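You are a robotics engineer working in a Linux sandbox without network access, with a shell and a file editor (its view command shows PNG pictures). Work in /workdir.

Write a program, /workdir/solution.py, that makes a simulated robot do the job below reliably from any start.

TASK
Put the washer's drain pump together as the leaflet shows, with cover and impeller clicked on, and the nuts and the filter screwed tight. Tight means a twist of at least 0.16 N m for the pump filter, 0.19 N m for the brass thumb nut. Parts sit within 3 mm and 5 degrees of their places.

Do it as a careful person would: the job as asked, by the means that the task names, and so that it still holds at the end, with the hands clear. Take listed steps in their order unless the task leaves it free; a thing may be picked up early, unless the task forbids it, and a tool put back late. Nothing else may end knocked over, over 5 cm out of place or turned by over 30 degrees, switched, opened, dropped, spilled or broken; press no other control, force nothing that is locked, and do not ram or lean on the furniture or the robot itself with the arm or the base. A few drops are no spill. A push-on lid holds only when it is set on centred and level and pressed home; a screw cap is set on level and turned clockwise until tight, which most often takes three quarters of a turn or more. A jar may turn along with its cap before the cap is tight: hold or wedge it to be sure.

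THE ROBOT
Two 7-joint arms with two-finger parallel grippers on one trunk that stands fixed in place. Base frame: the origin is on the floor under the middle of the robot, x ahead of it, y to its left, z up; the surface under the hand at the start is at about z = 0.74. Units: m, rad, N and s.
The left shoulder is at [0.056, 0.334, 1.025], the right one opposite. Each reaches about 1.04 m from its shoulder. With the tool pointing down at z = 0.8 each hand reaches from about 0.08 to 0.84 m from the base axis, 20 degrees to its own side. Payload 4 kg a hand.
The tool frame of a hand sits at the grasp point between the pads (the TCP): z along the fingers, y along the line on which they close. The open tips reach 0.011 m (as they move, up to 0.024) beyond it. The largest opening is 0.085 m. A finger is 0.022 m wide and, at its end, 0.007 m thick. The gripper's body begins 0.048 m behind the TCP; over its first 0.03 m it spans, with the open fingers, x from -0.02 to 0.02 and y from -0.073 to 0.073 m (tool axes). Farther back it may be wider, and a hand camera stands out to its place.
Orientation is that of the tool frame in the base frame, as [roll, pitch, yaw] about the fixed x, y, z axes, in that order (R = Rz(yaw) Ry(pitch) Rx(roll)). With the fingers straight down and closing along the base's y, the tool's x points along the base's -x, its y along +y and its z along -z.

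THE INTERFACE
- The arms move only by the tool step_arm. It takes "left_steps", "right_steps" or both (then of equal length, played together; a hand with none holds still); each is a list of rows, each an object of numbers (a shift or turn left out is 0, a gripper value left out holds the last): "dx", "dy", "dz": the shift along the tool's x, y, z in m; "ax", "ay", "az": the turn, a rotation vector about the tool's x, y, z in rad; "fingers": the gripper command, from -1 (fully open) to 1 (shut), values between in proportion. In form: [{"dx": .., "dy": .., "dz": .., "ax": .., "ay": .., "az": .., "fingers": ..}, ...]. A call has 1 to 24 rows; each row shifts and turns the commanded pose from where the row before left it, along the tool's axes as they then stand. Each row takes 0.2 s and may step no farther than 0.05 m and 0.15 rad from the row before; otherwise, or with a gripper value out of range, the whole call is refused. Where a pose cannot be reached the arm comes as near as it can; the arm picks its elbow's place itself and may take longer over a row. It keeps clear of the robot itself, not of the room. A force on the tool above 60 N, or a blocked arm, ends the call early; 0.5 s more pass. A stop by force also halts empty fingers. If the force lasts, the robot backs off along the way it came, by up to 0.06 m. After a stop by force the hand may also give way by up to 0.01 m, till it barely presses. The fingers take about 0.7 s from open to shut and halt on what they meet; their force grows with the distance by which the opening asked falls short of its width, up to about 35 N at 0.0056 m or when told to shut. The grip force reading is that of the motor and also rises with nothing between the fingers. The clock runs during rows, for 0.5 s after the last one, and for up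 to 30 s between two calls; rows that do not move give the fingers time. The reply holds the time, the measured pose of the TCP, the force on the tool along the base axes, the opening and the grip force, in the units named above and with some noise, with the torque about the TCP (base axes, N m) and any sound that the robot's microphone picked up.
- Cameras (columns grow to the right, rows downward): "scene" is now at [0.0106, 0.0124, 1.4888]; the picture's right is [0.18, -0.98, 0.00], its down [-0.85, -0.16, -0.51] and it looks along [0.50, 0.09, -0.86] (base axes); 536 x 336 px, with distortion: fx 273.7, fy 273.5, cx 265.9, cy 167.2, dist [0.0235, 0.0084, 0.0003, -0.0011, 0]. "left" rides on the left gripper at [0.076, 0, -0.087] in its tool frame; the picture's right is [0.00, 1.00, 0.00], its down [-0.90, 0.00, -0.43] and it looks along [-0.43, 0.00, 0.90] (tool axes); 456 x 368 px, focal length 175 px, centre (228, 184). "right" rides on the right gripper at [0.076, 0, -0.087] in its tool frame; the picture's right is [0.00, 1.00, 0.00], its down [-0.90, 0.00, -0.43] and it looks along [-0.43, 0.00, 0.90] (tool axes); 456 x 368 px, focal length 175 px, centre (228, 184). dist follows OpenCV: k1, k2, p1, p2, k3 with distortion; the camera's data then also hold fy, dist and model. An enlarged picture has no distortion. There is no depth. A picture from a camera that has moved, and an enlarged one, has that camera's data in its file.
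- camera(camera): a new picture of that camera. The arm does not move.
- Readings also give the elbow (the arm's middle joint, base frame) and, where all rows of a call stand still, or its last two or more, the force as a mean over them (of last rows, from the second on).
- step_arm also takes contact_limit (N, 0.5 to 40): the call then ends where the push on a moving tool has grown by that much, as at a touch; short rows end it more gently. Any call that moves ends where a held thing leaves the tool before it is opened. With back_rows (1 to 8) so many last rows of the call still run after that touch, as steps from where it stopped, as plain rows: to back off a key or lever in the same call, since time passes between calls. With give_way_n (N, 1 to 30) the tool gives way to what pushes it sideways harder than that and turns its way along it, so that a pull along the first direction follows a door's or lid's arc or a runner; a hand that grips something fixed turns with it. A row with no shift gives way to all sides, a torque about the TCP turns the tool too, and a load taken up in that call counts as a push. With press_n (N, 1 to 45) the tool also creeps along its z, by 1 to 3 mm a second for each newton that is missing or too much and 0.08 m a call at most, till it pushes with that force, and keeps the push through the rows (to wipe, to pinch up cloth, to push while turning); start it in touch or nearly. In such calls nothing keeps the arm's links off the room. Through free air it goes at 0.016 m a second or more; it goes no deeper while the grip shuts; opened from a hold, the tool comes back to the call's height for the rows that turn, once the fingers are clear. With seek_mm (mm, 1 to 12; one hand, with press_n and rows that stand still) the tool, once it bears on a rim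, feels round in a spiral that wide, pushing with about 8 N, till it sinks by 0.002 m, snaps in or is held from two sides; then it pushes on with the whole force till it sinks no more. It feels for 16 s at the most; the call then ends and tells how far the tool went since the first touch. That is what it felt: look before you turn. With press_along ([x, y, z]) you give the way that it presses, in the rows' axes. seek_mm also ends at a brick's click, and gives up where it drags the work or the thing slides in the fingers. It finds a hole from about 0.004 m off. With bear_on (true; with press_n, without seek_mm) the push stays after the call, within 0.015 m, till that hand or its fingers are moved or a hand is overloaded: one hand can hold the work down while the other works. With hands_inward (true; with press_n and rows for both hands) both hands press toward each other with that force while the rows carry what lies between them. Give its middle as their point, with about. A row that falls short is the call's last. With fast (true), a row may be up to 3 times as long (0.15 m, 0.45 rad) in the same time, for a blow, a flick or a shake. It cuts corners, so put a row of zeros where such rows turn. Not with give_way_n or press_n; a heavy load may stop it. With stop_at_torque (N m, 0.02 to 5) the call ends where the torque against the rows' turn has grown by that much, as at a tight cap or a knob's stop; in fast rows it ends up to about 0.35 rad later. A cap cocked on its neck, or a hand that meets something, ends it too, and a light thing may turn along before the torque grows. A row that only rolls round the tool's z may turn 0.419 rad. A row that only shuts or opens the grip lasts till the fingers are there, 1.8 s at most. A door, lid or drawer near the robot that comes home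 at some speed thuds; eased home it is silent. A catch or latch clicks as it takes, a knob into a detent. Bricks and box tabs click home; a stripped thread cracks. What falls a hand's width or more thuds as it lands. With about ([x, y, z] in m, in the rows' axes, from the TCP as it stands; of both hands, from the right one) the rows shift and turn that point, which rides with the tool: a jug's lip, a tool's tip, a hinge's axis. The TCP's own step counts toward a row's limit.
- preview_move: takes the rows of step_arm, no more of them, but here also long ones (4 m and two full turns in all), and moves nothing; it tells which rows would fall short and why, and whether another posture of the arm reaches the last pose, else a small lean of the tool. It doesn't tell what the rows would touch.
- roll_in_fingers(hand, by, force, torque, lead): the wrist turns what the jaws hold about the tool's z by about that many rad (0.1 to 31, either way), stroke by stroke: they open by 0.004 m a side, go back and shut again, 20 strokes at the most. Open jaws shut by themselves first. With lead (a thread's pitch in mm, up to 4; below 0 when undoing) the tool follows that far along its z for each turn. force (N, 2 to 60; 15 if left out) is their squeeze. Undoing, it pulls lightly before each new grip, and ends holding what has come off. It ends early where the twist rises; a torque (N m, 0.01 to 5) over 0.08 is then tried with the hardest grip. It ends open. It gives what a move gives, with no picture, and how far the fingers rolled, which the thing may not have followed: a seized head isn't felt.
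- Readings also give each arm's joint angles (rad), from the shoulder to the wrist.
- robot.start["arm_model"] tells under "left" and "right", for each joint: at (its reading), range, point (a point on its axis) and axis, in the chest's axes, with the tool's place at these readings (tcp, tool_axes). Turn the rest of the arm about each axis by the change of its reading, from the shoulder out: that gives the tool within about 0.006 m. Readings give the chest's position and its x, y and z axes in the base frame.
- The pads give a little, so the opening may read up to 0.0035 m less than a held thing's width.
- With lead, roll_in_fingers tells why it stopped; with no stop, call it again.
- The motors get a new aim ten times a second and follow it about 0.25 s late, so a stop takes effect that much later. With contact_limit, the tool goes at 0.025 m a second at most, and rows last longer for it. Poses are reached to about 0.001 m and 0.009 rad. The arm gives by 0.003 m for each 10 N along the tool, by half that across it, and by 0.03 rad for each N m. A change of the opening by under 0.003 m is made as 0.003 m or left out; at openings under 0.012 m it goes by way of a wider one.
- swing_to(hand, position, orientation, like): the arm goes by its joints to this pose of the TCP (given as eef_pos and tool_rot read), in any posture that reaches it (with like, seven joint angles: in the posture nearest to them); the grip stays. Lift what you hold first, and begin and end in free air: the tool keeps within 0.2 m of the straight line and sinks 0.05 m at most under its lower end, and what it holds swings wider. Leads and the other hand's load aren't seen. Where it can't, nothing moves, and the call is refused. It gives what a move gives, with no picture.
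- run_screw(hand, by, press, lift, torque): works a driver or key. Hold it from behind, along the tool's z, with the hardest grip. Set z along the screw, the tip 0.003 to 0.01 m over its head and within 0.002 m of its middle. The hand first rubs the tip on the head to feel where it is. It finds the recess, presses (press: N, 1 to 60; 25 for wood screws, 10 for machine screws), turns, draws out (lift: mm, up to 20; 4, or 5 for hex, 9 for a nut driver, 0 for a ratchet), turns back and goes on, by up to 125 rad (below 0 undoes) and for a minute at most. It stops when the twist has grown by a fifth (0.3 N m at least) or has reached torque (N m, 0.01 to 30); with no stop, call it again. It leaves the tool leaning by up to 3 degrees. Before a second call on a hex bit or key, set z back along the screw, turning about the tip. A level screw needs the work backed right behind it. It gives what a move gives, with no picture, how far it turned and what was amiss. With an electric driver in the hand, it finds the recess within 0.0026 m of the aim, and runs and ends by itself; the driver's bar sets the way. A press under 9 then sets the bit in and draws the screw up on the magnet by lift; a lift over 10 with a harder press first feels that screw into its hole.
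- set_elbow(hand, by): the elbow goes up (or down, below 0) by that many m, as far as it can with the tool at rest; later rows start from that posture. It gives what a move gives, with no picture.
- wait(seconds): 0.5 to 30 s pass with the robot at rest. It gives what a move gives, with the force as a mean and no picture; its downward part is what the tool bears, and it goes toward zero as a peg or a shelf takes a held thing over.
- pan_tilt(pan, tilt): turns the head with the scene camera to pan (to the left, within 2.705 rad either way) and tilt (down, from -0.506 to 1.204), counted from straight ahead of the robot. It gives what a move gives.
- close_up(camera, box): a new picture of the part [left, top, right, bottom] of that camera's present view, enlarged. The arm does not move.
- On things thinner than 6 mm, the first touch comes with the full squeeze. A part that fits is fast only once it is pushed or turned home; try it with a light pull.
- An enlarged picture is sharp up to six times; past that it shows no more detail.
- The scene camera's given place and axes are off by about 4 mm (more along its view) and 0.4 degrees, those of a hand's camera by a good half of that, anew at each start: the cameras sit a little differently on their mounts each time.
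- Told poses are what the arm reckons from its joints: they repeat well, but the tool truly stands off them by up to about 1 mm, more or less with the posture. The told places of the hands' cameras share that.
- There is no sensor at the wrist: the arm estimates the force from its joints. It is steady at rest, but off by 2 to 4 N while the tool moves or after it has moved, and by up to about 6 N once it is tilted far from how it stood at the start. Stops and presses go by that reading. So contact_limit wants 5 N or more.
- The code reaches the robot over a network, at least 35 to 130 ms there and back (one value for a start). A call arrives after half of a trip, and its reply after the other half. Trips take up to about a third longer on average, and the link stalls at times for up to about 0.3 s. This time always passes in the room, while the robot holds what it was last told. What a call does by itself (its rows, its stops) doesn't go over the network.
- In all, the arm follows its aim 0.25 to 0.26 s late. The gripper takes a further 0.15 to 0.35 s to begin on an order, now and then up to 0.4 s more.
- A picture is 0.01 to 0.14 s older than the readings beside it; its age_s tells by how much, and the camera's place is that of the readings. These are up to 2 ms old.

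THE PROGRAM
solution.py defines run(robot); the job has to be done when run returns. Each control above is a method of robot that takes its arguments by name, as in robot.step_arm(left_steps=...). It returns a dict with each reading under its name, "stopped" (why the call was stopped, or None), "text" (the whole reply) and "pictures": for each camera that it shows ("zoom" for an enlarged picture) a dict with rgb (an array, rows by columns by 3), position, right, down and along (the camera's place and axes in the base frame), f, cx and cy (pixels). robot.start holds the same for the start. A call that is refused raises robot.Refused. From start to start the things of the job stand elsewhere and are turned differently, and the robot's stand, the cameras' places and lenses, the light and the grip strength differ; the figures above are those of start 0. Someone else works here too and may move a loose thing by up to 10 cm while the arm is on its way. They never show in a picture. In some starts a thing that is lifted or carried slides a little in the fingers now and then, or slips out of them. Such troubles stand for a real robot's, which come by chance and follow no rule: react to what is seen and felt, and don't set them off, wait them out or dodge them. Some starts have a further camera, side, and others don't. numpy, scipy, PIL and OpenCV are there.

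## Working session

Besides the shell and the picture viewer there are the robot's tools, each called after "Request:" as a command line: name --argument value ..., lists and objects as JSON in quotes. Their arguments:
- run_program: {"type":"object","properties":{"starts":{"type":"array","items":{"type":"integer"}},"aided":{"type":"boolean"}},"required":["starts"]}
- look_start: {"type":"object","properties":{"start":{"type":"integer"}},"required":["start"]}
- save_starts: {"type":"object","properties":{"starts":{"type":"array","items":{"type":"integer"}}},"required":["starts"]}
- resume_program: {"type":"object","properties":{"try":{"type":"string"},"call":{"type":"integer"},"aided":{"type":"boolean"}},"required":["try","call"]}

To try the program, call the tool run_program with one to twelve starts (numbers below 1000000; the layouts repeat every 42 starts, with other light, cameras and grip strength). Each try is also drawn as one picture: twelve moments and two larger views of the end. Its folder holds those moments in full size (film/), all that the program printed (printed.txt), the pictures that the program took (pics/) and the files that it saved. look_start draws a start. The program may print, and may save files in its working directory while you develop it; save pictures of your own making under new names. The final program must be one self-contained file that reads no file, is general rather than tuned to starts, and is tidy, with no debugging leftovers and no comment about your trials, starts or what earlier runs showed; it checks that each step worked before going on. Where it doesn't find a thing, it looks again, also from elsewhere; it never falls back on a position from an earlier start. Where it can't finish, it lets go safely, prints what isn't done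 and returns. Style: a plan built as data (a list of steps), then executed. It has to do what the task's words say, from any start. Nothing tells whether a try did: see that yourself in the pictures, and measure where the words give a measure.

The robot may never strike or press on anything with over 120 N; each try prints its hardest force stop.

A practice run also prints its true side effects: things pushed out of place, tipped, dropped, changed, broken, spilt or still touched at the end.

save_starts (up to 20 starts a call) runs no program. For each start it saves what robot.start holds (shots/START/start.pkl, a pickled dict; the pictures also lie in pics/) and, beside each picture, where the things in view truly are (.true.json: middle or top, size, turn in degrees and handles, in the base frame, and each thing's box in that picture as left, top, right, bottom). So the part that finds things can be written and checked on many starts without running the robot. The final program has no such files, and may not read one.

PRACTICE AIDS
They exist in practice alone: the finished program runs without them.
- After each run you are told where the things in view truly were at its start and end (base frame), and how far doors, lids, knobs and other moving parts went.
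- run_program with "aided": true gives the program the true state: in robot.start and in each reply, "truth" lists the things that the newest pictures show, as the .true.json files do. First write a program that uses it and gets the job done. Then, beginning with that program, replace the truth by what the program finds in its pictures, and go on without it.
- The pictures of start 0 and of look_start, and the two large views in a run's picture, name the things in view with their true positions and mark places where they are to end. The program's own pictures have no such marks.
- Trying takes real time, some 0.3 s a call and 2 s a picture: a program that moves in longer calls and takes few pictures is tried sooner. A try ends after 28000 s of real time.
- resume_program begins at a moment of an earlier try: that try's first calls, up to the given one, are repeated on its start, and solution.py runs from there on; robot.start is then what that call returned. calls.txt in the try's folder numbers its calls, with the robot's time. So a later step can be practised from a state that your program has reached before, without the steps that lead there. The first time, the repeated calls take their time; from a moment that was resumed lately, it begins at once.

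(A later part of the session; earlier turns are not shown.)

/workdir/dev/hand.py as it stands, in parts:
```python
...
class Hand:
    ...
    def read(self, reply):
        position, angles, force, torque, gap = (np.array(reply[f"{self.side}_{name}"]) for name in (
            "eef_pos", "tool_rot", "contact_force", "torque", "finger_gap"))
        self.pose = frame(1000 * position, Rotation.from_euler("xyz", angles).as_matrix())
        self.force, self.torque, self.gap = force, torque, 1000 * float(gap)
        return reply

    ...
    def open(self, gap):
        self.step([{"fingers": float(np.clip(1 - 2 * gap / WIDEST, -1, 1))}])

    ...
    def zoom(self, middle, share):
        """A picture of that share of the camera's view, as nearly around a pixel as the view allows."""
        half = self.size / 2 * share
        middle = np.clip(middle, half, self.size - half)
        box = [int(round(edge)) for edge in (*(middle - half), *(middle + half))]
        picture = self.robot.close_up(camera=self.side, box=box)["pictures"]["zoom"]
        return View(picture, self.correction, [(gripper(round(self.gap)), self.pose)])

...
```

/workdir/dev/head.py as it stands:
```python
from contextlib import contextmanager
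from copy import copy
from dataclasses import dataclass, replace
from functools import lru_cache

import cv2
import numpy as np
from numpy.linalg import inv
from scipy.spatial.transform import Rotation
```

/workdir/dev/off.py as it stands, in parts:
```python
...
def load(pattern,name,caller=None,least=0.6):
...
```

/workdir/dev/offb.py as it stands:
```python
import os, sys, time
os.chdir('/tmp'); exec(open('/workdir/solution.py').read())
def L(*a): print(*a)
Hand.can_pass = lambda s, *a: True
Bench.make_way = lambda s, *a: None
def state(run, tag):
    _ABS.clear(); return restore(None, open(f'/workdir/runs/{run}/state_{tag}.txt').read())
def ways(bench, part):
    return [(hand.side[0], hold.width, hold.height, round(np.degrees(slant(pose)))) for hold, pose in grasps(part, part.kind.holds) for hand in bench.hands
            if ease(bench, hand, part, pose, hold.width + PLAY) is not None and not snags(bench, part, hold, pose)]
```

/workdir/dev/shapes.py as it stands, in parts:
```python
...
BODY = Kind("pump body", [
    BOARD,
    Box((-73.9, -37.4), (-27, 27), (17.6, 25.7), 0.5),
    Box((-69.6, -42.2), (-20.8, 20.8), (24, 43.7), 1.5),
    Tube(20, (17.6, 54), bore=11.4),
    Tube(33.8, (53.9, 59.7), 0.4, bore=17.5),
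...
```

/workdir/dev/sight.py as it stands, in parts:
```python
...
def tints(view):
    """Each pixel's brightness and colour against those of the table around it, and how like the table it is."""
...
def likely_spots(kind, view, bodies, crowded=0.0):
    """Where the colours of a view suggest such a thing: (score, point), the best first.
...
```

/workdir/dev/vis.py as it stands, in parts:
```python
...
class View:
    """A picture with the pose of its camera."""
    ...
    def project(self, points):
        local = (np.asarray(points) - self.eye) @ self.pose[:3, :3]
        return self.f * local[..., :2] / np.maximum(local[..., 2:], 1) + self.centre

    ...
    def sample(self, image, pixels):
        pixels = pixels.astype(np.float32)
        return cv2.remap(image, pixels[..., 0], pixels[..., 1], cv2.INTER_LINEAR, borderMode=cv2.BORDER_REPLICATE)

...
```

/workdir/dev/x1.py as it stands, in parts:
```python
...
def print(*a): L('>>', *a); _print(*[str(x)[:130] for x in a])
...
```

View /tmp/m.png

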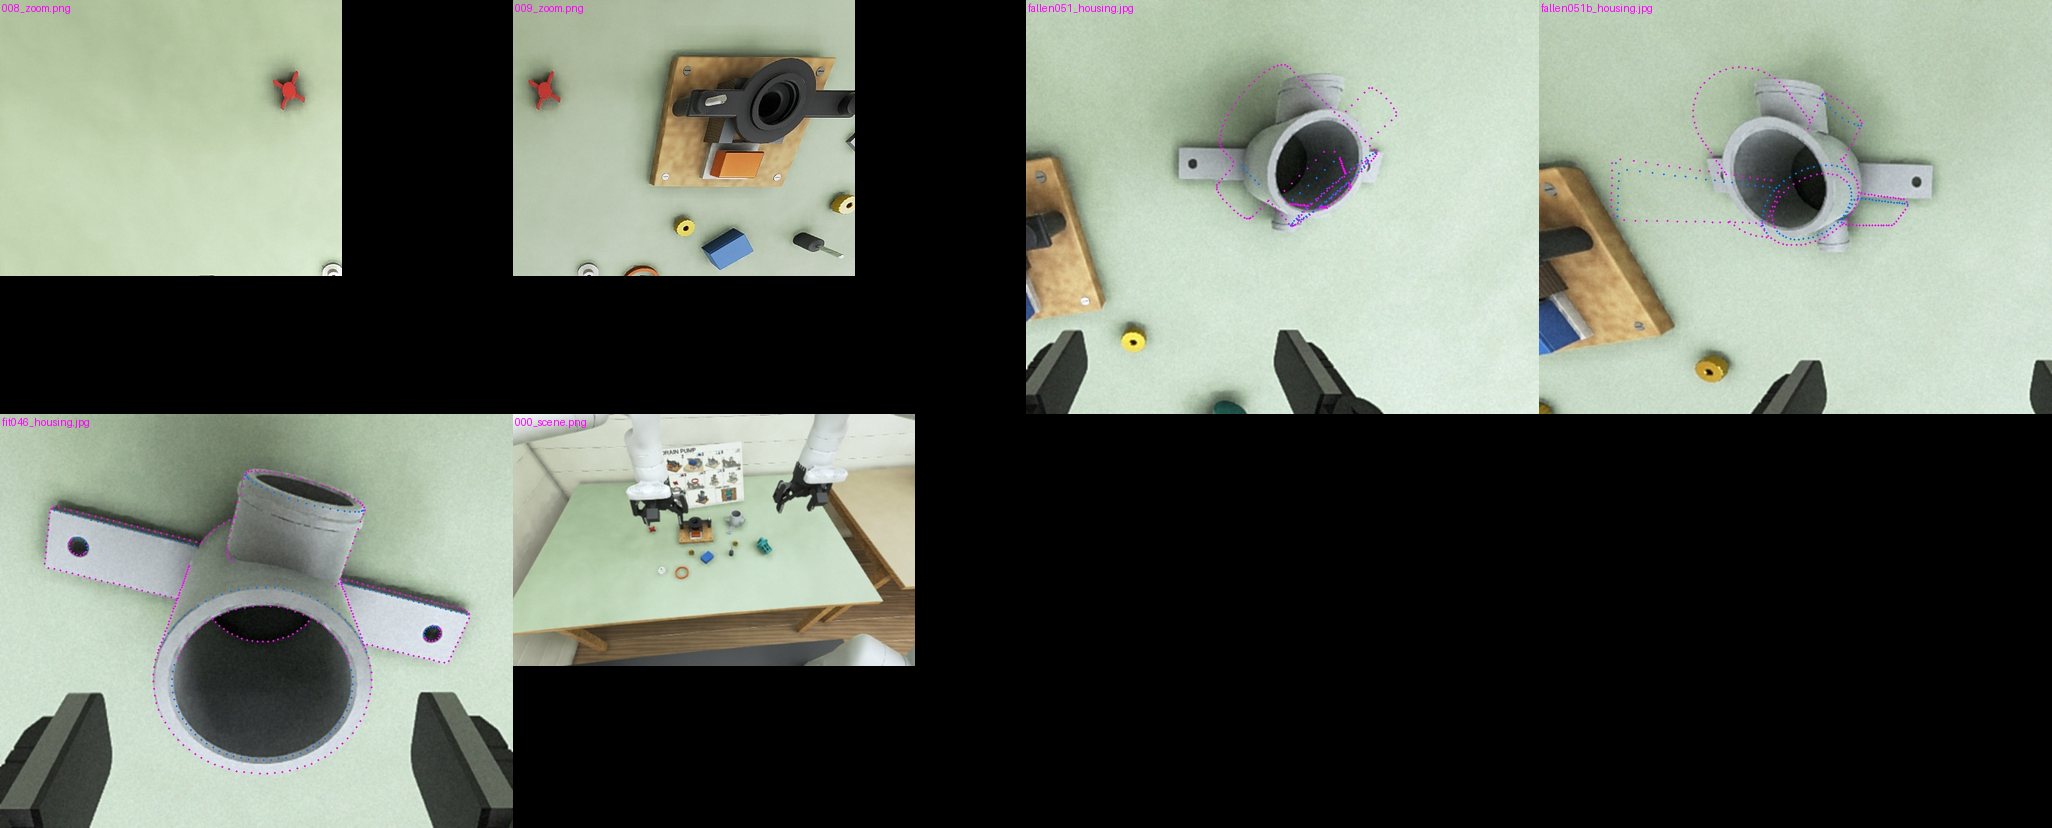

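```bash
cd /workdir; cat runs/030_start17/pics/009_zoom.json | head -c 600; echo; cat > /tmp/t5.py <<'EOF'
exec(open('/workdir/dev/offb.py').read())
import json, glob, re
from PIL import Image
def view(f):
    j = json.load(open(f)); j = j.get('camera', j) if isinstance(j.get('camera'), dict) else j
    j['rgb'] = np.array(Image.open(f[:-4] + 'png').convert('RGB')); return View(j)
for run in sorted(glob.glob('/workdir/runs/029_start*') + glob.glob('/workdir/runs/030_start*')):
    fs = sorted(glob.glob(run + '/pics/*zoom.json'))[:14]; best = []
    for f in fs:
        v = view(f)
        if abs(v.f - 175 / 0.57) > 25: continue
        s = likely_spots(BODY, v, [])
        if s: best.append((s[0][0], s[0][1], v))
    if not best: print(run[-11:], 'none'); continue
    sc, p, v = max(best, key=lambda b: b[0])
    rel, bare = tints(v); px = v.project(np.array([(p[0] + 20, p[1] + d, 758) for d in (-60, -50, 50, 60)] + [(p[0] - 45, p[1] + d, 758) for d in (-60, -50, 50, 60)]))
    print(run[-11:], f'{sc:.2f}', p[:2], np.median(v.sample(rel, px[None])[0], 0).round(2).tolist())
EOF
python3 /tmp/t5.py
```

```text
{"position": [0.6761, 0.2202, 1.0451], "right": [0.0049, -1.0, -0.0034], "down": [-0.9036, -0.0059, 0.4283], "along": [-0.4283, 0.001, -0.9036], "f": 306.3, "cx": 56.5, "cy": 322.4, "age_s": 0.043}Traceback (most recent call last):
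  File "/tmp/t5.py", line 17, in <module>
    print(run[-11:], f'{sc:.2f}', p[:2], np.median(v.sample(rel, px[None])[0], 0).round(2).tolist())
    ~~~~~^^^^^^^^^^^^^^^^^^^^^^^^^^^^^^^^^^^^^^^^^^^^^^^^^^^^^^^^^^^^^^^^^^^^^^^^^^^^^^^^^^^^^^^^^^^
  File "<string>", line 1597, in print
  File "<string>", line 3, in L
  File "<string>", line 1597, in print
  File "<string>", line 3, in L
  File "<string>", line 1597, in print
  File "<string>", line 3, in L
  File "<string>", line 1597, in print
  File "<string>", line 3, in L
  File "<string>", line 1597, in print
  File "<string>", line 3, in L
  File "<string>", line 1597, in print
  File "<string>", line 3, in L
  File "<string>", line 1597, in print
  File "<string>", line 3, in L
  File "<string>", line 1597, in print
  File "<string>", line 3, in L
  File "<string>", line 1597, in print
  File "<string>", line 3, in L
  File "<string>", line 1597, in print
  File "<string>", line 3, in L
  File "<string>", line 1597, in print
  File "<string>", line 3, in L
  File "<string>", line 1597, in print
  File "<string>", line 3, in L
  File "<string>", line 1597, in print
  File "<string>", line 3, in L
  File "<string>", line 1597, in print
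  File "<string>", line 3, in L
  File "<string>", line 1597, in print
  File "<string>", line 3, in L
  File "<string>", line 1597, in print
  File "<string>", line 3, in L
  File "<string>", line 1597, in print
  File "<string>", line 3, in L
  File "<string>", line 1597, in print
  File "<string>", line 3, in L
  File "<string>", line 1597, in print
  File "<string>", line 3, in L
  File "<string>", line 1597, in print
  File "<string>", line 3, in L
  File "<string>", line 1597, in print
  File "<string>", line 3, in L
  File "<string>", line 1597, in print
  File "<string>", line 3, in L
  File "<string>", line 1597, in print
  File "<string>", line 3, in L
  File "<string>", line 1597, in print
  File "<string>", line 3, in L
  File "<string>", line 1597, in print
  File "<string>", line 3, in L
  File "<string>", line 1597, in print
  File "<string>", line 3, in L
  File "<string>", line 1597, in print
  File "<string>", line 3, in L
  File "<string>", line 1597, in print
  File "<string>", line 3, in L
  File "<string>", line 1597, in print
  File "<string>", line 3, in L
  File "<string>", line 1597, in print
  File "<string>", line 3, in L
  File "<string>", line 1597, in print
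  File "<string>", line 3, in L
  File "<string>", line 1597, in print
  File "<string>", line 3, in L
  File "<string>", line 1597, in print
  File "<string>", line 3, in L
  File "<string>", line 1597, in print
  File "<string>", line 3, in L
  File "<string>", line 1597, in print
  File "<string>", line 3, in L
  File "<string>", line 1597, in print
  File "<string>", line 3, in L
  File "<string>", line 1597, in print
  File "<string>", line 3, in L
  File "<string>", line 1597, in print
  File "<string>", line 3, in L
  File "<string>", line 1597, in print
  File "<string>", line 3, in L
  File "<string>", line 1597, in print
  File "<string>", line 3, in L
  File "<string>", line 1597, in print
  File "<string>", line 3, in L
  File "<string>", line 1597, in print
  File "<string>", line 3, in L
  File "<string>", line 1597, in print
  File "<string>", line 3, in L
  File "<string>", line 1597, in print
  File "<string>", line 3, in L
  File "<string>", line 1597, in print
  File "<string>", line 3, in L
  File "<string>", line 1597, in print
  File "<string>", line 3, in L
  File "<string>", line 1597, in print
  File "<string>", line 3, in L
  File "<string>", line 1597, in print
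  File "<string>", line 3, in L
  File "<string>", line 1597, in print
  File "<string>", line 3, in L
  File "<string>", line 1597, in print
  File "<string>", line 3, in L
  File "<string>", line 1597, in print
  File "<string>", line 3, in L
  File "<string>", line 1597, in print
  File "<string>", line 3, in L
  File "<string>", line 1597, in print
  File "<string>", line 3, in L
  File "<string>", line 1597, in print
  File "<string>", line 3, in L
  File "<string>", line 1597, in print
  File "<string>", line 3, in L
  File "<string>", line 1597, in print
  File "<string>", line 3, in L
  File "<string>", line 1597, in print
  File "<string>", line 3, in L
  File "<string>", line 1597, in print
  File "<string>", line 3, in L
  File "<string>", line 1597, in print
  File "<string>", line 3, in L
  File "<string>", line 1597, in print
  File "<string>", line 3, in L
  File "<string>", line 1597, in print
  File "<string>", line 3, in L
  File "<string>", line 1597, in print
  File "<string>", line 3, in L
  File "<string>", line 1597, in print
  File "<string>", line 3, in L
  File "<string>", line 1597, in print
  File "<string>", line 3, in L
  File "<string>", line 1597, in print
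  File "<string>", line 3, in L
  File "<string>", line 1597, in print
  File "<string>", line 3, in L
  File "<string>", line 1597, in print
  File "<string>", line 3, in L
  File "<string>", line 1597, in print
  File "<string>", line 3, in L
  File "<string>", line 1597, in print
  File "<string>", line 3, in L
  File "<string>", line 1597, in print
  File "<string>", line 3, in L
  File "<string>", line 1597, in print
  File "<string>", line 3, in L
  File "<string>", line 1597, in print
  File "<string>", line 3, in L
  File "<string>", line 1597, in print
  File "<string>", line 3, in L
  File "<string>", line 1597, in print
  File "<string>", line 3, in L
  File "<string>", line 1597, in print
  File "<string>", line 3, in L
  File "<string>", line 1597, in print
  File "<string>", line 3, in L
  File "<string>", line 1597, in print
  File "<string>", line 3, in L
  File "<string>", line 1597, in print
  File "<string>", line 3, in L
  File "<string>", line 1597, in print
  File "<string>", line 3, in L
  File "<string>", line 1597, in print
  File "<string>", line 3, in L
  File "<string>", line 1597, in print
  File "<string>", line 3, in L
  File "<string>", line 1597, in print
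  File "<string>", line 3, in L
  File "<string>", line 1597, in print
  File "<string>", line 3, in L
  File "<string>", line 1597, in print
  File "<string>", line 3, in L
  File "<string>", line 1597, in print
  File "<string>", line 3, in L
  File "<string>", line 1597, in print
  File "<string>", line 3, in L
  File "<string>", line 1597, in print
  File "<string>", line 3, in L
  File "<string>", line 1597, in print
  File "<string>", line 3, in L
  File "<string>", line 1597, in print
  File "<string>", line 3, in L
  File "<string>", line 1597, in print
  File "<string>", line 3, in L
  File "<string>", line 1597, in print
  File "<string>", line 3, in L
  File "<string>", line 1597, in print
  File "<string>", line 3, in L
  File "<string>", line 1597, in print
  File "<string>", line 3, in L
  File "<string>", line 1597, in print
  File "<string>", line 3, in L
  File "<string>", line 1597, in print
  File "<string>", line 3, in L
  File "<string>", line 1597, in print
  File "<string>", line 3, in L
  File "<string>", line 1597, in print
  File "<string>", line 3, in L
  File "<string>", line 1597, in print
  File "<string>", line 3, in L
  File "<string>", line 1597, in print
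  File "<string>", line 3, in L
  File "<string>", line 1597, in print
  File "<string>", line 3, in L
  File "<string>", line 1597, in print
  File "<string>", line 3, in L
  File "<string>", line 1597, in print
  File "<string>", line 3, in L
  File "<string>", line 1597, in print
  File "<string>", line 3, in L
  File "<string>", line 1597, in print
  File "<string>", line 3, in L
  File "<string>", line 1597, in print
  File "<string>", line 3, in L
  File "<string>", line 1597, in print
  File "<string>", line 3, in L
  File "<string>", line 1597, in print
  File "<string>", line 3, in L
  File "<string>", line 1597, in print
  File "<string>", line 3, in L
  File "<string>", line 1597, in print
  File "<string>", line 3, in L
  File "<string>", line 1597, in print
  File "<string>", line 3, in L
  File "<string>", line 1597, in print
  File "<string>", line 3, in L
  File "<string>", line 1597, in print
  File "<string>", line 3, in L
  File "<string>", line 1597, in print
  File "<string>", line 3, in L
  File "<string>", line 1597, in print
  File "<string>", line 3, in L
  File "<string>", line 1597, in print
  File "<string>", line 3, in L
  File "<string>", line 1597, in print
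  File "<string>", line 3, in L
  File "<string>", line 1597, in print
  File "<string>", line 3, in L
  File "<string>", line 1597, in print
  File "<string>", line 3, in L
  File "<string>", line 1597, in print
  File "<string>", line 3, in L
  File "<string>", line 1597, in print
  File "<string>", line 3, in L
  File "<string>", line 1597, in print
  File "<string>", line 3, in L
  File "<string>", line 1597, in print
  File "<string>", line 3, in L
  File "<string>", line 1597, in print
  File "<string>", line 3, in L
  File "<string>", line 1597, in print
  File "<string>", line 3, in L
  File "<string>", line 1597, in print
  File "<string>", line 3, in L
  File "<string>", line 1597, in print
  File "<string>", line 3, in L
  File "<string>", line 1597, in print
  File "<string>", line 3, in L
  File "<string>", line 1597, in print
  File "<string>", line 3, in L
  File "<string>", line 1597, in print
  File "<string>", line 3, in L
  File "<string>", line 1597, in print
  File "<string>", line 3, in L
  File "<string>", line 1597, in print
  File "<string>", line 3, in L
  File "<string>", line 1597, in print
  File "<string>", line 3, in L
  File "<string>", line 1597, in print
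  File "<string>", line 3, in L
  File "<string>", line 1597, in print
  File "<string>", line 3, in L
  File "<string>", line 1597, in print
  File "<string>", line 3, in L
  File "<string>", line 1597, in print
  File "<string>", line 3, in L
  File "<string>", line 1597, in print
  File "<string>", line 3, in L
  File "<string>", line 1597, in print
  File "<string>", line 3, in L
  File "<string>", line 1597, in print
  File "<string>", line 3, in L
  File "<string>", line 1597, in print
  File "<string>", line 3, in L
  File "<string>", line 1597, in print
  File "<string>", line 3, in L
  File "<string>", line 1597, in print
  File "<string>", line 3, in L
  File "<string>", line 1597, in print
  File "<string>", line 3, in L
  File "<string>", line 1597, in print
  File "<string>", line 3, in L
  File "<string>", line 1597, in print
  File "<string>", line 3, in L
  File "<string>", line 1597, in print
  File "<string>", line 3, in L
  File "<string>", line 1597, in print
  File "<string>", line 3, in L
  File "<string>", line 1597, in print
  File "<string>", line 3, in L
  File "<string>", line 1597, in print
  File "<string>", line 3, in L
  File "<string>", line 1597, in print
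  File "<string>", line 3, in L
  File "<string>", line 1597, in print
  File "<string>", line 3, in L
  File "<string>", line 1597, in print
  File "<string>", line 3, in L
  File "<string>", line 1597, in print
  File "<string>", line 3, in L
  File "<string>", line 1597, in print
  File "<string>", line 3, in L
  File "<string>", line 1597, in print
  File "<string>", line 3, in L
  File "<string>", line 1597, in print
  File "<string>", line 3, in L
  File "<string>", line 1597, in print
  File "<string>", line 3, in L
  File "<string>", line 1597, in print
  File "<string>", line 3, in L
  File "<string>", line 1597, in print
  File "<string>", line 3, in L
  File "<string>", line 1597, in print
  File "<string>", line 3, in L
  File "<string>", line 1597, in print
  File "<string>", line 3, in L
  File "<string>", line 1597, in print
  File "<string>", line 3, in L
  File "<string>", line 1597, in print
  File "<string>", line 3, in L
  File "<string>", line 1597, in print
  File "<string>", line 3, in L
  File "<string>", line 1597, in print
  File "<string>", line 3, in L
  File "<string>", line 1597, in print
  File "<string>", line 3, in L
  File "<string>", line 1597, in print
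  File "<string>", line 3, in L
  File "<string>", line 1597, in print
  File "<string>", line 3, in L
  File "<string>", line 1597, in print
  File "<string>", line 3, in L
  File "<string>", line 1597, in print
  File "<string>", line 3, in L
  File "<string>", line 1597, in print
  File "<string>", line 3, in L
  File "<string>", line 1597, in print
  File "<string>", line 3, in L
  File "<string>", line 1597, in print
  File "<string>", line 3, in L
  File "<string>", line 1597, in print
  File "<string>", line 3, in L
  File "<string>", line 1597, in print
  File "<string>", line 3, in L
  File "<string>", line 1597, in print
  File "<string>", line 3, in L
  File "<string>", line 1597, in print
  File "<string>", line 3, in L
  File "<string>", line 1597, in print
  File "<string>", line 3, in L
  File "<string>", line 1597, in print
  File "<string>", line 3, in L
  File "<string>", line 1597, in print
  File "<string>", line 3, in L
  File "<string>", line 1597, in print
  File "<string>", line 3, in L
  File "<string>", line 1597, in print
  File "<string>", line 3, in L
  File "<string>", line 1597, in print
  File "<string>", line 3, in L
  File "<string>", line 1597, in print
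  File "<string>", line 3, in L
  File "<string>", line 1597, in print
  File "<string>", line 3, in L
  File "<string>", line 1597, in print
  File "<string>", line 3, in L
  File "<string>", line 1597, in print
  File "<string>", line 3, in L
  File "<string>", line 1597, in print
  File "<string>", line 3, in L
  File "<string>", line 1597, in print
  File "<string>", line 3, in L
  File "<string>", line 1597, in print
  File "<string>", line 3, in L
  File "<string>", line 1597, in print
  File "<string>", line 3, in L
  File "<string>", line 1597, in print
  File "<string>", line 3, in L
  File "<string>", line 1597, in print
  File "<string>", line 3, in L
  File "<string>", line 1597, in print
  File "<string>", line 3, in L
  File "<string>", line 1597, in print
  File "<string>", line 3, in L
  File "<string>", line 1597, in print
  File "<string>", line 3, in L
  File "<string>", line 1597, in print
  File "<string>", line 3, in L
  File "<string>", line 1597, in print
  File "<string>", line 3, in L
  File "<string>", line 1597, in print
  File "<string>", line 3, in L
  File "<string>", line 1597, in print
  File "<string>", line 3, in L
  File "<string>", line 1597, in print
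  File "<string>", line 3, in L
  File "<string>", line 1597, in print
  File "<string>", line 3, in L
  File "<string>", line 1597, in print
  File "<string>", line 3, in L
  File "<string>", line 1597, in print
  File "<string>", line 3, in L
  File "<string>", line 1597, in print
  File "<string>", line 3, in L
  File "<string>", line 1597, in print
  File "<string>", line 3, in L
< truncated lines 417-585 >
...in print
  File "<string>", line 3, in L
  File "<string>", line 1597, in print
  File "<string>", line 3, in L
  File "<string>", line 1597, in print
  File "<string>", line 3, in L
  File "<string>", line 1597, in print
  File "<string>", line 3, in L
  File "<string>", line 1597, in print
  File "<string>", line 3, in L
  File "<string>", line 1597, in print
  File "<string>", line 3, in L
  File "<string>", line 1597, in print
  File "<string>", line 3, in L
  File "<string>", line 1597, in print
  File "<string>", line 3, in L
  File "<string>", line 1597, in print
  File "<string>", line 3, in L
  File "<string>", line 1597, in print
  File "<string>", line 3, in L
  File "<string>", line 1597, in print
  File "<string>", line 3, in L
  File "<string>", line 1597, in print
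  File "<string>", line 3, in L
  File "<string>", line 1597, in print
  File "<string>", line 3, in L
  File "<string>", line 1597, in print
  File "<string>", line 3, in L
  File "<string>", line 1597, in print
  File "<string>", line 3, in L
  File "<string>", line 1597, in print
  File "<string>", line 3, in L
  File "<string>", line 1597, in print
  File "<string>", line 3, in L
  File "<string>", line 1597, in print
  File "<string>", line 3, in L
  File "<string>", line 1597, in print
  File "<string>", line 3, in L
  File "<string>", line 1597, in print
  File "<string>", line 3, in L
  File "<string>", line 1597, in print
  File "<string>", line 3, in L
  File "<string>", line 1597, in print
  File "<string>", line 3, in L
  File "<string>", line 1597, in print
  File "<string>", line 3, in L
  File "<string>", line 1597, in print
  File "<string>", line 3, in L
  File "<string>", line 1597, in print
  File "<string>", line 3, in L
  File "<string>", line 1597, in print
  File "<string>", line 3, in L
  File "<string>", line 1597, in print
  File "<string>", line 3, in L
  File "<string>", line 1597, in print
  File "<string>", line 3, in L
  File "<string>", line 1597, in print
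  File "<string>", line 3, in L
  File "<string>", line 1597, in print
  File "<string>", line 3, in L
  File "<string>", line 1597, in print
  File "<string>", line 3, in L
  File "<string>", line 1597, in print
  File "<string>", line 3, in L
  File "<string>", line 1597, in print
  File "<string>", line 3, in L
  File "<string>", line 1597, in print
  File "<string>", line 3, in L
  File "<string>", line 1597, in print
  File "<string>", line 3, in L
  File "<string>", line 1597, in print
  File "<string>", line 3, in L
  File "<string>", line 1597, in print
  File "<string>", line 3, in L
  File "<string>", line 1597, in print
  File "<string>", line 3, in L
  File "<string>", line 1597, in print
  File "<string>", line 3, in L
  File "<string>", line 1597, in print
  File "<string>", line 3, in L
  File "<string>", line 1597, in print
  File "<string>", line 3, in L
  File "<string>", line 1597, in print
  File "<string>", line 3, in L
  File "<string>", line 1597, in print
  File "<string>", line 3, in L
  File "<string>", line 1597, in print
  File "<string>", line 3, in L
  File "<string>", line 1597, in print
  File "<string>", line 3, in L
  File "<string>", line 1597, in print
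  File "<string>", line 3, in L
  File "<string>", line 1597, in print
  File "<string>", line 3, in L
  File "<string>", line 1597, in print
  File "<string>", line 3, in L
  File "<string>", line 1597, in print
  File "<string>", line 3, in L
  File "<string>", line 1597, in print
  File "<string>", line 3, in L
  File "<string>", line 1597, in print
  File "<string>", line 3, in L
  File "<string>", line 1597, in print
  File "<string>", line 3, in L
  File "<string>", line 1597, in print
  File "<string>", line 3, in L
  File "<string>", line 1597, in print
  File "<string>", line 3, in L
  File "<string>", line 1597, in print
  File "<string>", line 3, in L
  File "<string>", line 1597, in print
  File "<string>", line 3, in L
  File "<string>", line 1597, in print
  File "<string>", line 3, in L
  File "<string>", line 1597, in print
  File "<string>", line 3, in L
  File "<string>", line 1597, in print
  File "<string>", line 3, in L
  File "<string>", line 1597, in print
  File "<string>", line 3, in L
  File "<string>", line 1597, in print
  File "<string>", line 3, in L
  File "<string>", line 1597, in print
  File "<string>", line 3, in L
  File "<string>", line 1597, in print
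  File "<string>", line 3, in L
  File "<string>", line 1597, in print
  File "<string>", line 3, in L
  File "<string>", line 1597, in print
  File "<string>", line 3, in L
  File "<string>", line 1597, in print
  File "<string>", line 3, in L
  File "<string>", line 1597, in print
  File "<string>", line 3, in L
  File "<string>", line 1597, in print
  File "<string>", line 3, in L
  File "<string>", line 1597, in print
  File "<string>", line 3, in L
  File "<string>", line 1597, in print
  File "<string>", line 3, in L
  File "<string>", line 1597, in print
  File "<string>", line 3, in L
  File "<string>", line 1597, in print
  File "<string>", line 3, in L
  File "<string>", line 1597, in print
  File "<string>", line 3, in L
  File "<string>", line 1597, in print
  File "<string>", line 3, in L
  File "<string>", line 1597, in print
  File "<string>", line 3, in L
  File "<string>", line 1597, in print
  File "<string>", line 3, in L
  File "<string>", line 1597, in print
  File "<string>", line 3, in L
  File "<string>", line 1597, in print
  File "<string>", line 3, in L
  File "<string>", line 1597, in print
  File "<string>", line 3, in L
  File "<string>", line 1597, in print
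  File "<string>", line 3, in L
  File "<string>", line 1597, in print
  File "<string>", line 3, in L
  File "<string>", line 1597, in print
  File "<string>", line 3, in L
  File "<string>", line 1597, in print
  File "<string>", line 3, in L
  File "<string>", line 1597, in print
  File "<string>", line 3, in L
  File "<string>", line 1597, in print
  File "<string>", line 3, in L
  File "<string>", line 1597, in print
  File "<string>", line 3, in L
  File "<string>", line 1597, in print
  File "<string>", line 3, in L
  File "<string>", line 1597, in print
  File "<string>", line 3, in L
  File "<string>", line 1597, in print
  File "<string>", line 3, in L
  File "<string>", line 1597, in print
  File "<string>", line 3, in L
  File "<string>", line 1597, in print
  File "<string>", line 3, in L
  File "<string>", line 1597, in print
  File "<string>", line 3, in L
  File "<string>", line 1597, in print
  File "<string>", line 3, in L
  File "<string>", line 1597, in print
  File "<string>", line 3, in L
  File "<string>", line 1597, in print
  File "<string>", line 3, in L
  File "<string>", line 1597, in print
  File "<string>", line 3, in L
  File "<string>", line 1597, in print
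  File "<string>", line 3, in L
  File "<string>", line 1597, in print
  File "<string>", line 3, in L
  File "<string>", line 1597, in print
  File "<string>", line 3, in L
  File "<string>", line 1597, in print
  File "<string>", line 3, in L
  File "<string>", line 1597, in print
  File "<string>", line 3, in L
  File "<string>", line 1597, in print
  File "<string>", line 3, in L
  File "<string>", line 1597, in print
  File "<string>", line 3, in L
  File "<string>", line 1597, in print
  File "<string>", line 3, in L
  File "<string>", line 1597, in print
  File "<string>", line 3, in L
  File "<string>", line 1597, in print
  File "<string>", line 3, in L
  File "<string>", line 1597, in print
  File "<string>", line 3, in L
  File "<string>", line 1597, in print
  File "<string>", line 3, in L
  File "<string>", line 1597, in print
  File "<string>", line 3, in L
  File "<string>", line 1597, in print
  File "<string>", line 3, in L
  File "<string>", line 1597, in print
  File "<string>", line 3, in L
  File "<string>", line 1597, in print
  File "<string>", line 3, in L
  File "<string>", line 1597, in print
  File "<string>", line 3, in L
  File "<string>", line 1597, in print
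  File "<string>", line 3, in L
  File "<string>", line 1597, in print
  File "<string>", line 3, in L
  File "<string>", line 1597, in print
  File "<string>", line 3, in L
  File "<string>", line 1597, in print
  File "<string>", line 3, in L
  File "<string>", line 1597, in print
  File "<string>", line 3, in L
  File "<string>", line 1597, in print
  File "<string>", line 3, in L
  File "<string>", line 1597, in print
  File "<string>", line 3, in L
  File "<string>", line 1597, in print
  File "<string>", line 3, in L
  File "<string>", line 1597, in print
  File "<string>", line 3, in L
  File "<string>", line 1597, in print
  File "<string>", line 3, in L
  File "<string>", line 1597, in print
  File "<string>", line 3, in L
  File "<string>", line 1597, in print
  File "<string>", line 3, in L
  File "<string>", line 1597, in print
  File "<string>", line 3, in L
  File "<string>", line 1597, in print
  File "<string>", line 3, in L
  File "<string>", line 1597, in print
  File "<string>", line 3, in L
  File "<string>", line 1597, in print
  File "<string>", line 3, in L
  File "<string>", line 1597, in print
  File "<string>", line 3, in L
  File "<string>", line 1597, in print
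  File "<string>", line 3, in L
  File "<string>", line 1597, in print
  File "<string>", line 3, in L
  File "<string>", line 1597, in print
  File "<string>", line 3, in L
  File "<string>", line 1597, in print
  File "<string>", line 3, in L
  File "<string>", line 1597, in print
  File "<string>", line 3, in L
  File "<string>", line 1597, in print
  File "<string>", line 3, in L
  File "<string>", line 1597, in print
  File "<string>", line 3, in L
  File "<string>", line 1597, in print
  File "<string>", line 3, in L
  File "<string>", line 1597, in print
  File "<string>", line 3, in L
  File "<string>", line 1597, in print
  File "<string>", line 3, in L
  File "<string>", line 1597, in print
  File "<string>", line 3, in L
  File "<string>", line 1597, in print
  File "<string>", line 3, in L
  File "<string>", line 1597, in print
  File "<string>", line 3, in L
  File "<string>", line 1597, in print
  File "<string>", line 3, in L
  File "<string>", line 1597, in print
  File "<string>", line 3, in L
  File "<string>", line 1597, in print
  File "<string>", line 3, in L
  File "<string>", line 1597, in print
  File "<string>", line 3, in L
  File "<string>", line 1597, in print
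  File "<string>", line 3, in L
  File "<string>", line 1597, in print
  File "<string>", line 3, in L
  File "<string>", line 1597, in print
  File "<string>", line 3, in L
  File "<string>", line 1597, in print
  File "<string>", line 3, in L
  File "<string>", line 1597, in print
  File "<string>", line 3, in L
  File "<string>", line 1597, in print
  File "<string>", line 3, in L
  File "<string>", line 1597, in print
  File "<string>", line 3, in L
  File "<string>", line 1597, in print
  File "<string>", line 3, in L
  File "<string>", line 1597, in print
  File "<string>", line 3, in L
  File "<string>", line 1597, in print
  File "<string>", line 3, in L
  File "<string>", line 1597, in print
  File "<string>", line 3, in L
  File "<string>", line 1597, in print
  File "<string>", line 3, in L
  File "<string>", line 1597, in print
  File "<string>", line 3, in L
  File "<string>", line 1597, in print
  File "<string>", line 3, in L
  File "<string>", line 1597, in print
  File "<string>", line 3, in L
  File "<string>", line 1597, in print
  File "<string>", line 3, in L
  File "<string>", line 1597, in print
  File "<string>", line 3, in L
  File "<string>", line 1597, in print
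  File "<string>", line 3, in L
  File "<string>", line 1597, in print
  File "<string>", line 3, in L
  File "<string>", line 1597, in print
  File "<string>", line 3, in L
  File "<string>", line 1597, in print
  File "<string>", line 3, in L
  File "<string>", line 1597, in print
  File "<string>", line 3, in L
  File "<string>", line 1597, in print
  File "<string>", line 3, in L
  File "<string>", line 1597, in print
  File "<string>", line 3, in L
  File "<string>", line 1597, in print
  File "<string>", line 3, in L
  File "<string>", line 1597, in print
  File "<string>", line 3, in L
  File "<string>", line 1597, in print
  File "<string>", line 3, in L
  File "<string>", line 1597, in print
  File "<string>", line 3, in L
  File "<string>", line 1597, in print
  File "<string>", line 3, in L
  File "<string>", line 1597, in print
  File "<string>", line 3, in L
  File "<string>", line 1597, in print
  File "<string>", line 3, in L
  File "<string>", line 1597, in print
  File "<string>", line 3, in L
  File "<string>", line 1597, in print
  File "<string>", line 3, in L
  File "<string>", line 1597, in print
  File "<string>", line 3, in L
  File "<string>", line 1597, in print
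  File "<string>", line 3, in L
  File "<string>", line 1597, in print
  File "<string>", line 3, in L
  File "<string>", line 1597, in print
  File "<string>", line 3, in L
  File "<string>", line 1597, in print
  File "<string>", line 3, in L
  File "<string>", line 1597, in print
  File "<string>", line 3, in L
  File "<string>", line 1597, in print
  File "<string>", line 3, in L
  File "<string>", line 1597, in print
  File "<string>", line 3, in L
  File "<string>", line 1597, in print
  File "<string>", line 3, in L
  File "<string>", line 1597, in print
  File "<string>", line 3, in L
  File "<string>", line 1597, in print
  File "<string>", line 3, in L
  File "<string>", line 1597, in print
  File "<string>", line 3, in L
  File "<string>", line 1597, in print
  File "<string>", line 3, in L
  File "<string>", line 1597, in print
  File "<string>", line 3, in L
  File "<string>", line 1597, in print
  File "<string>", line 3, in L
  File "<string>", line 1597, in print
  File "<string>", line 3, in L
  File "<string>", line 1597, in print
  File "<string>", line 3, in L
  File "<string>", line 1597, in print
  File "<string>", line 3, in L
  File "<string>", line 1597, in print
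  File "<string>", line 3, in L
  File "<string>", line 1597, in print
  File "<string>", line 3, in L
  File "<string>", line 1597, in print
  File "<string>", line 3, in L
  File "<string>", line 1597, in print
  File "<string>", line 3, in L
  File "<string>", line 1597, in print
  File "<string>", line 3, in L
  File "<string>", line 1597, in print
  File "<string>", line 3, in L
  File "<string>", line 1597, in print
  File "<string>", line 3, in L
  File "<string>", line 1597, in print
  File "<string>", line 3, in L
  File "<string>", line 1597, in print
  File "<string>", line 3, in L
  File "<string>", line 1597, in print
  File "<string>", line 3, in L
  File "<string>", line 1597, in print
  File "<string>", line 3, in L
  File "<string>", line 1597, in print
RecursionError: maximum recursion depth exceeded
```

```bash
cd /workdir/dev; wc -l *.py; cat build.sh
```

```text
     1 _state.py
   169 bench.py
   110 debug.py
    13 e1.py
    26 e2.py
    31 e3.py
    35 e4.py
    24 e5.py
    16 e6.py
     7 ed.py
    59 explib.py
   189 hand.py
    10 head.py
   524 job.py
   115 meas.py
    13 mont.py
    38 off.py
    10 offb.py
   139 shapes.py
   144 sight.py
    10 stats.py
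   307 vis.py
    20 x1.py
    19 x2.py
    34 x3.py
    31 x4.py
    26 x5.py
  2120 total
#!/bin/bash
# build.sh [extra dev files...]  (none: the final program)
cd /workdir/dev
{ cat head.py; for m in vis shapes sight hand bench job; do cat $m.py; printf '\n\n'; done; for f in "$@"; do cat $f; printf '\n\n'; done; } | cat -s | python3 -c "
import sys,re
s=sys.stdin.read().rstrip()+'\n'
s=re.sub(r'\n\n(?=(?:@|def |class ))',r'\n\n\n',s)
print(s,end='')" > ../solution.py
python3 -m py_compile ../solution.py && wc -l ../solution.py
```

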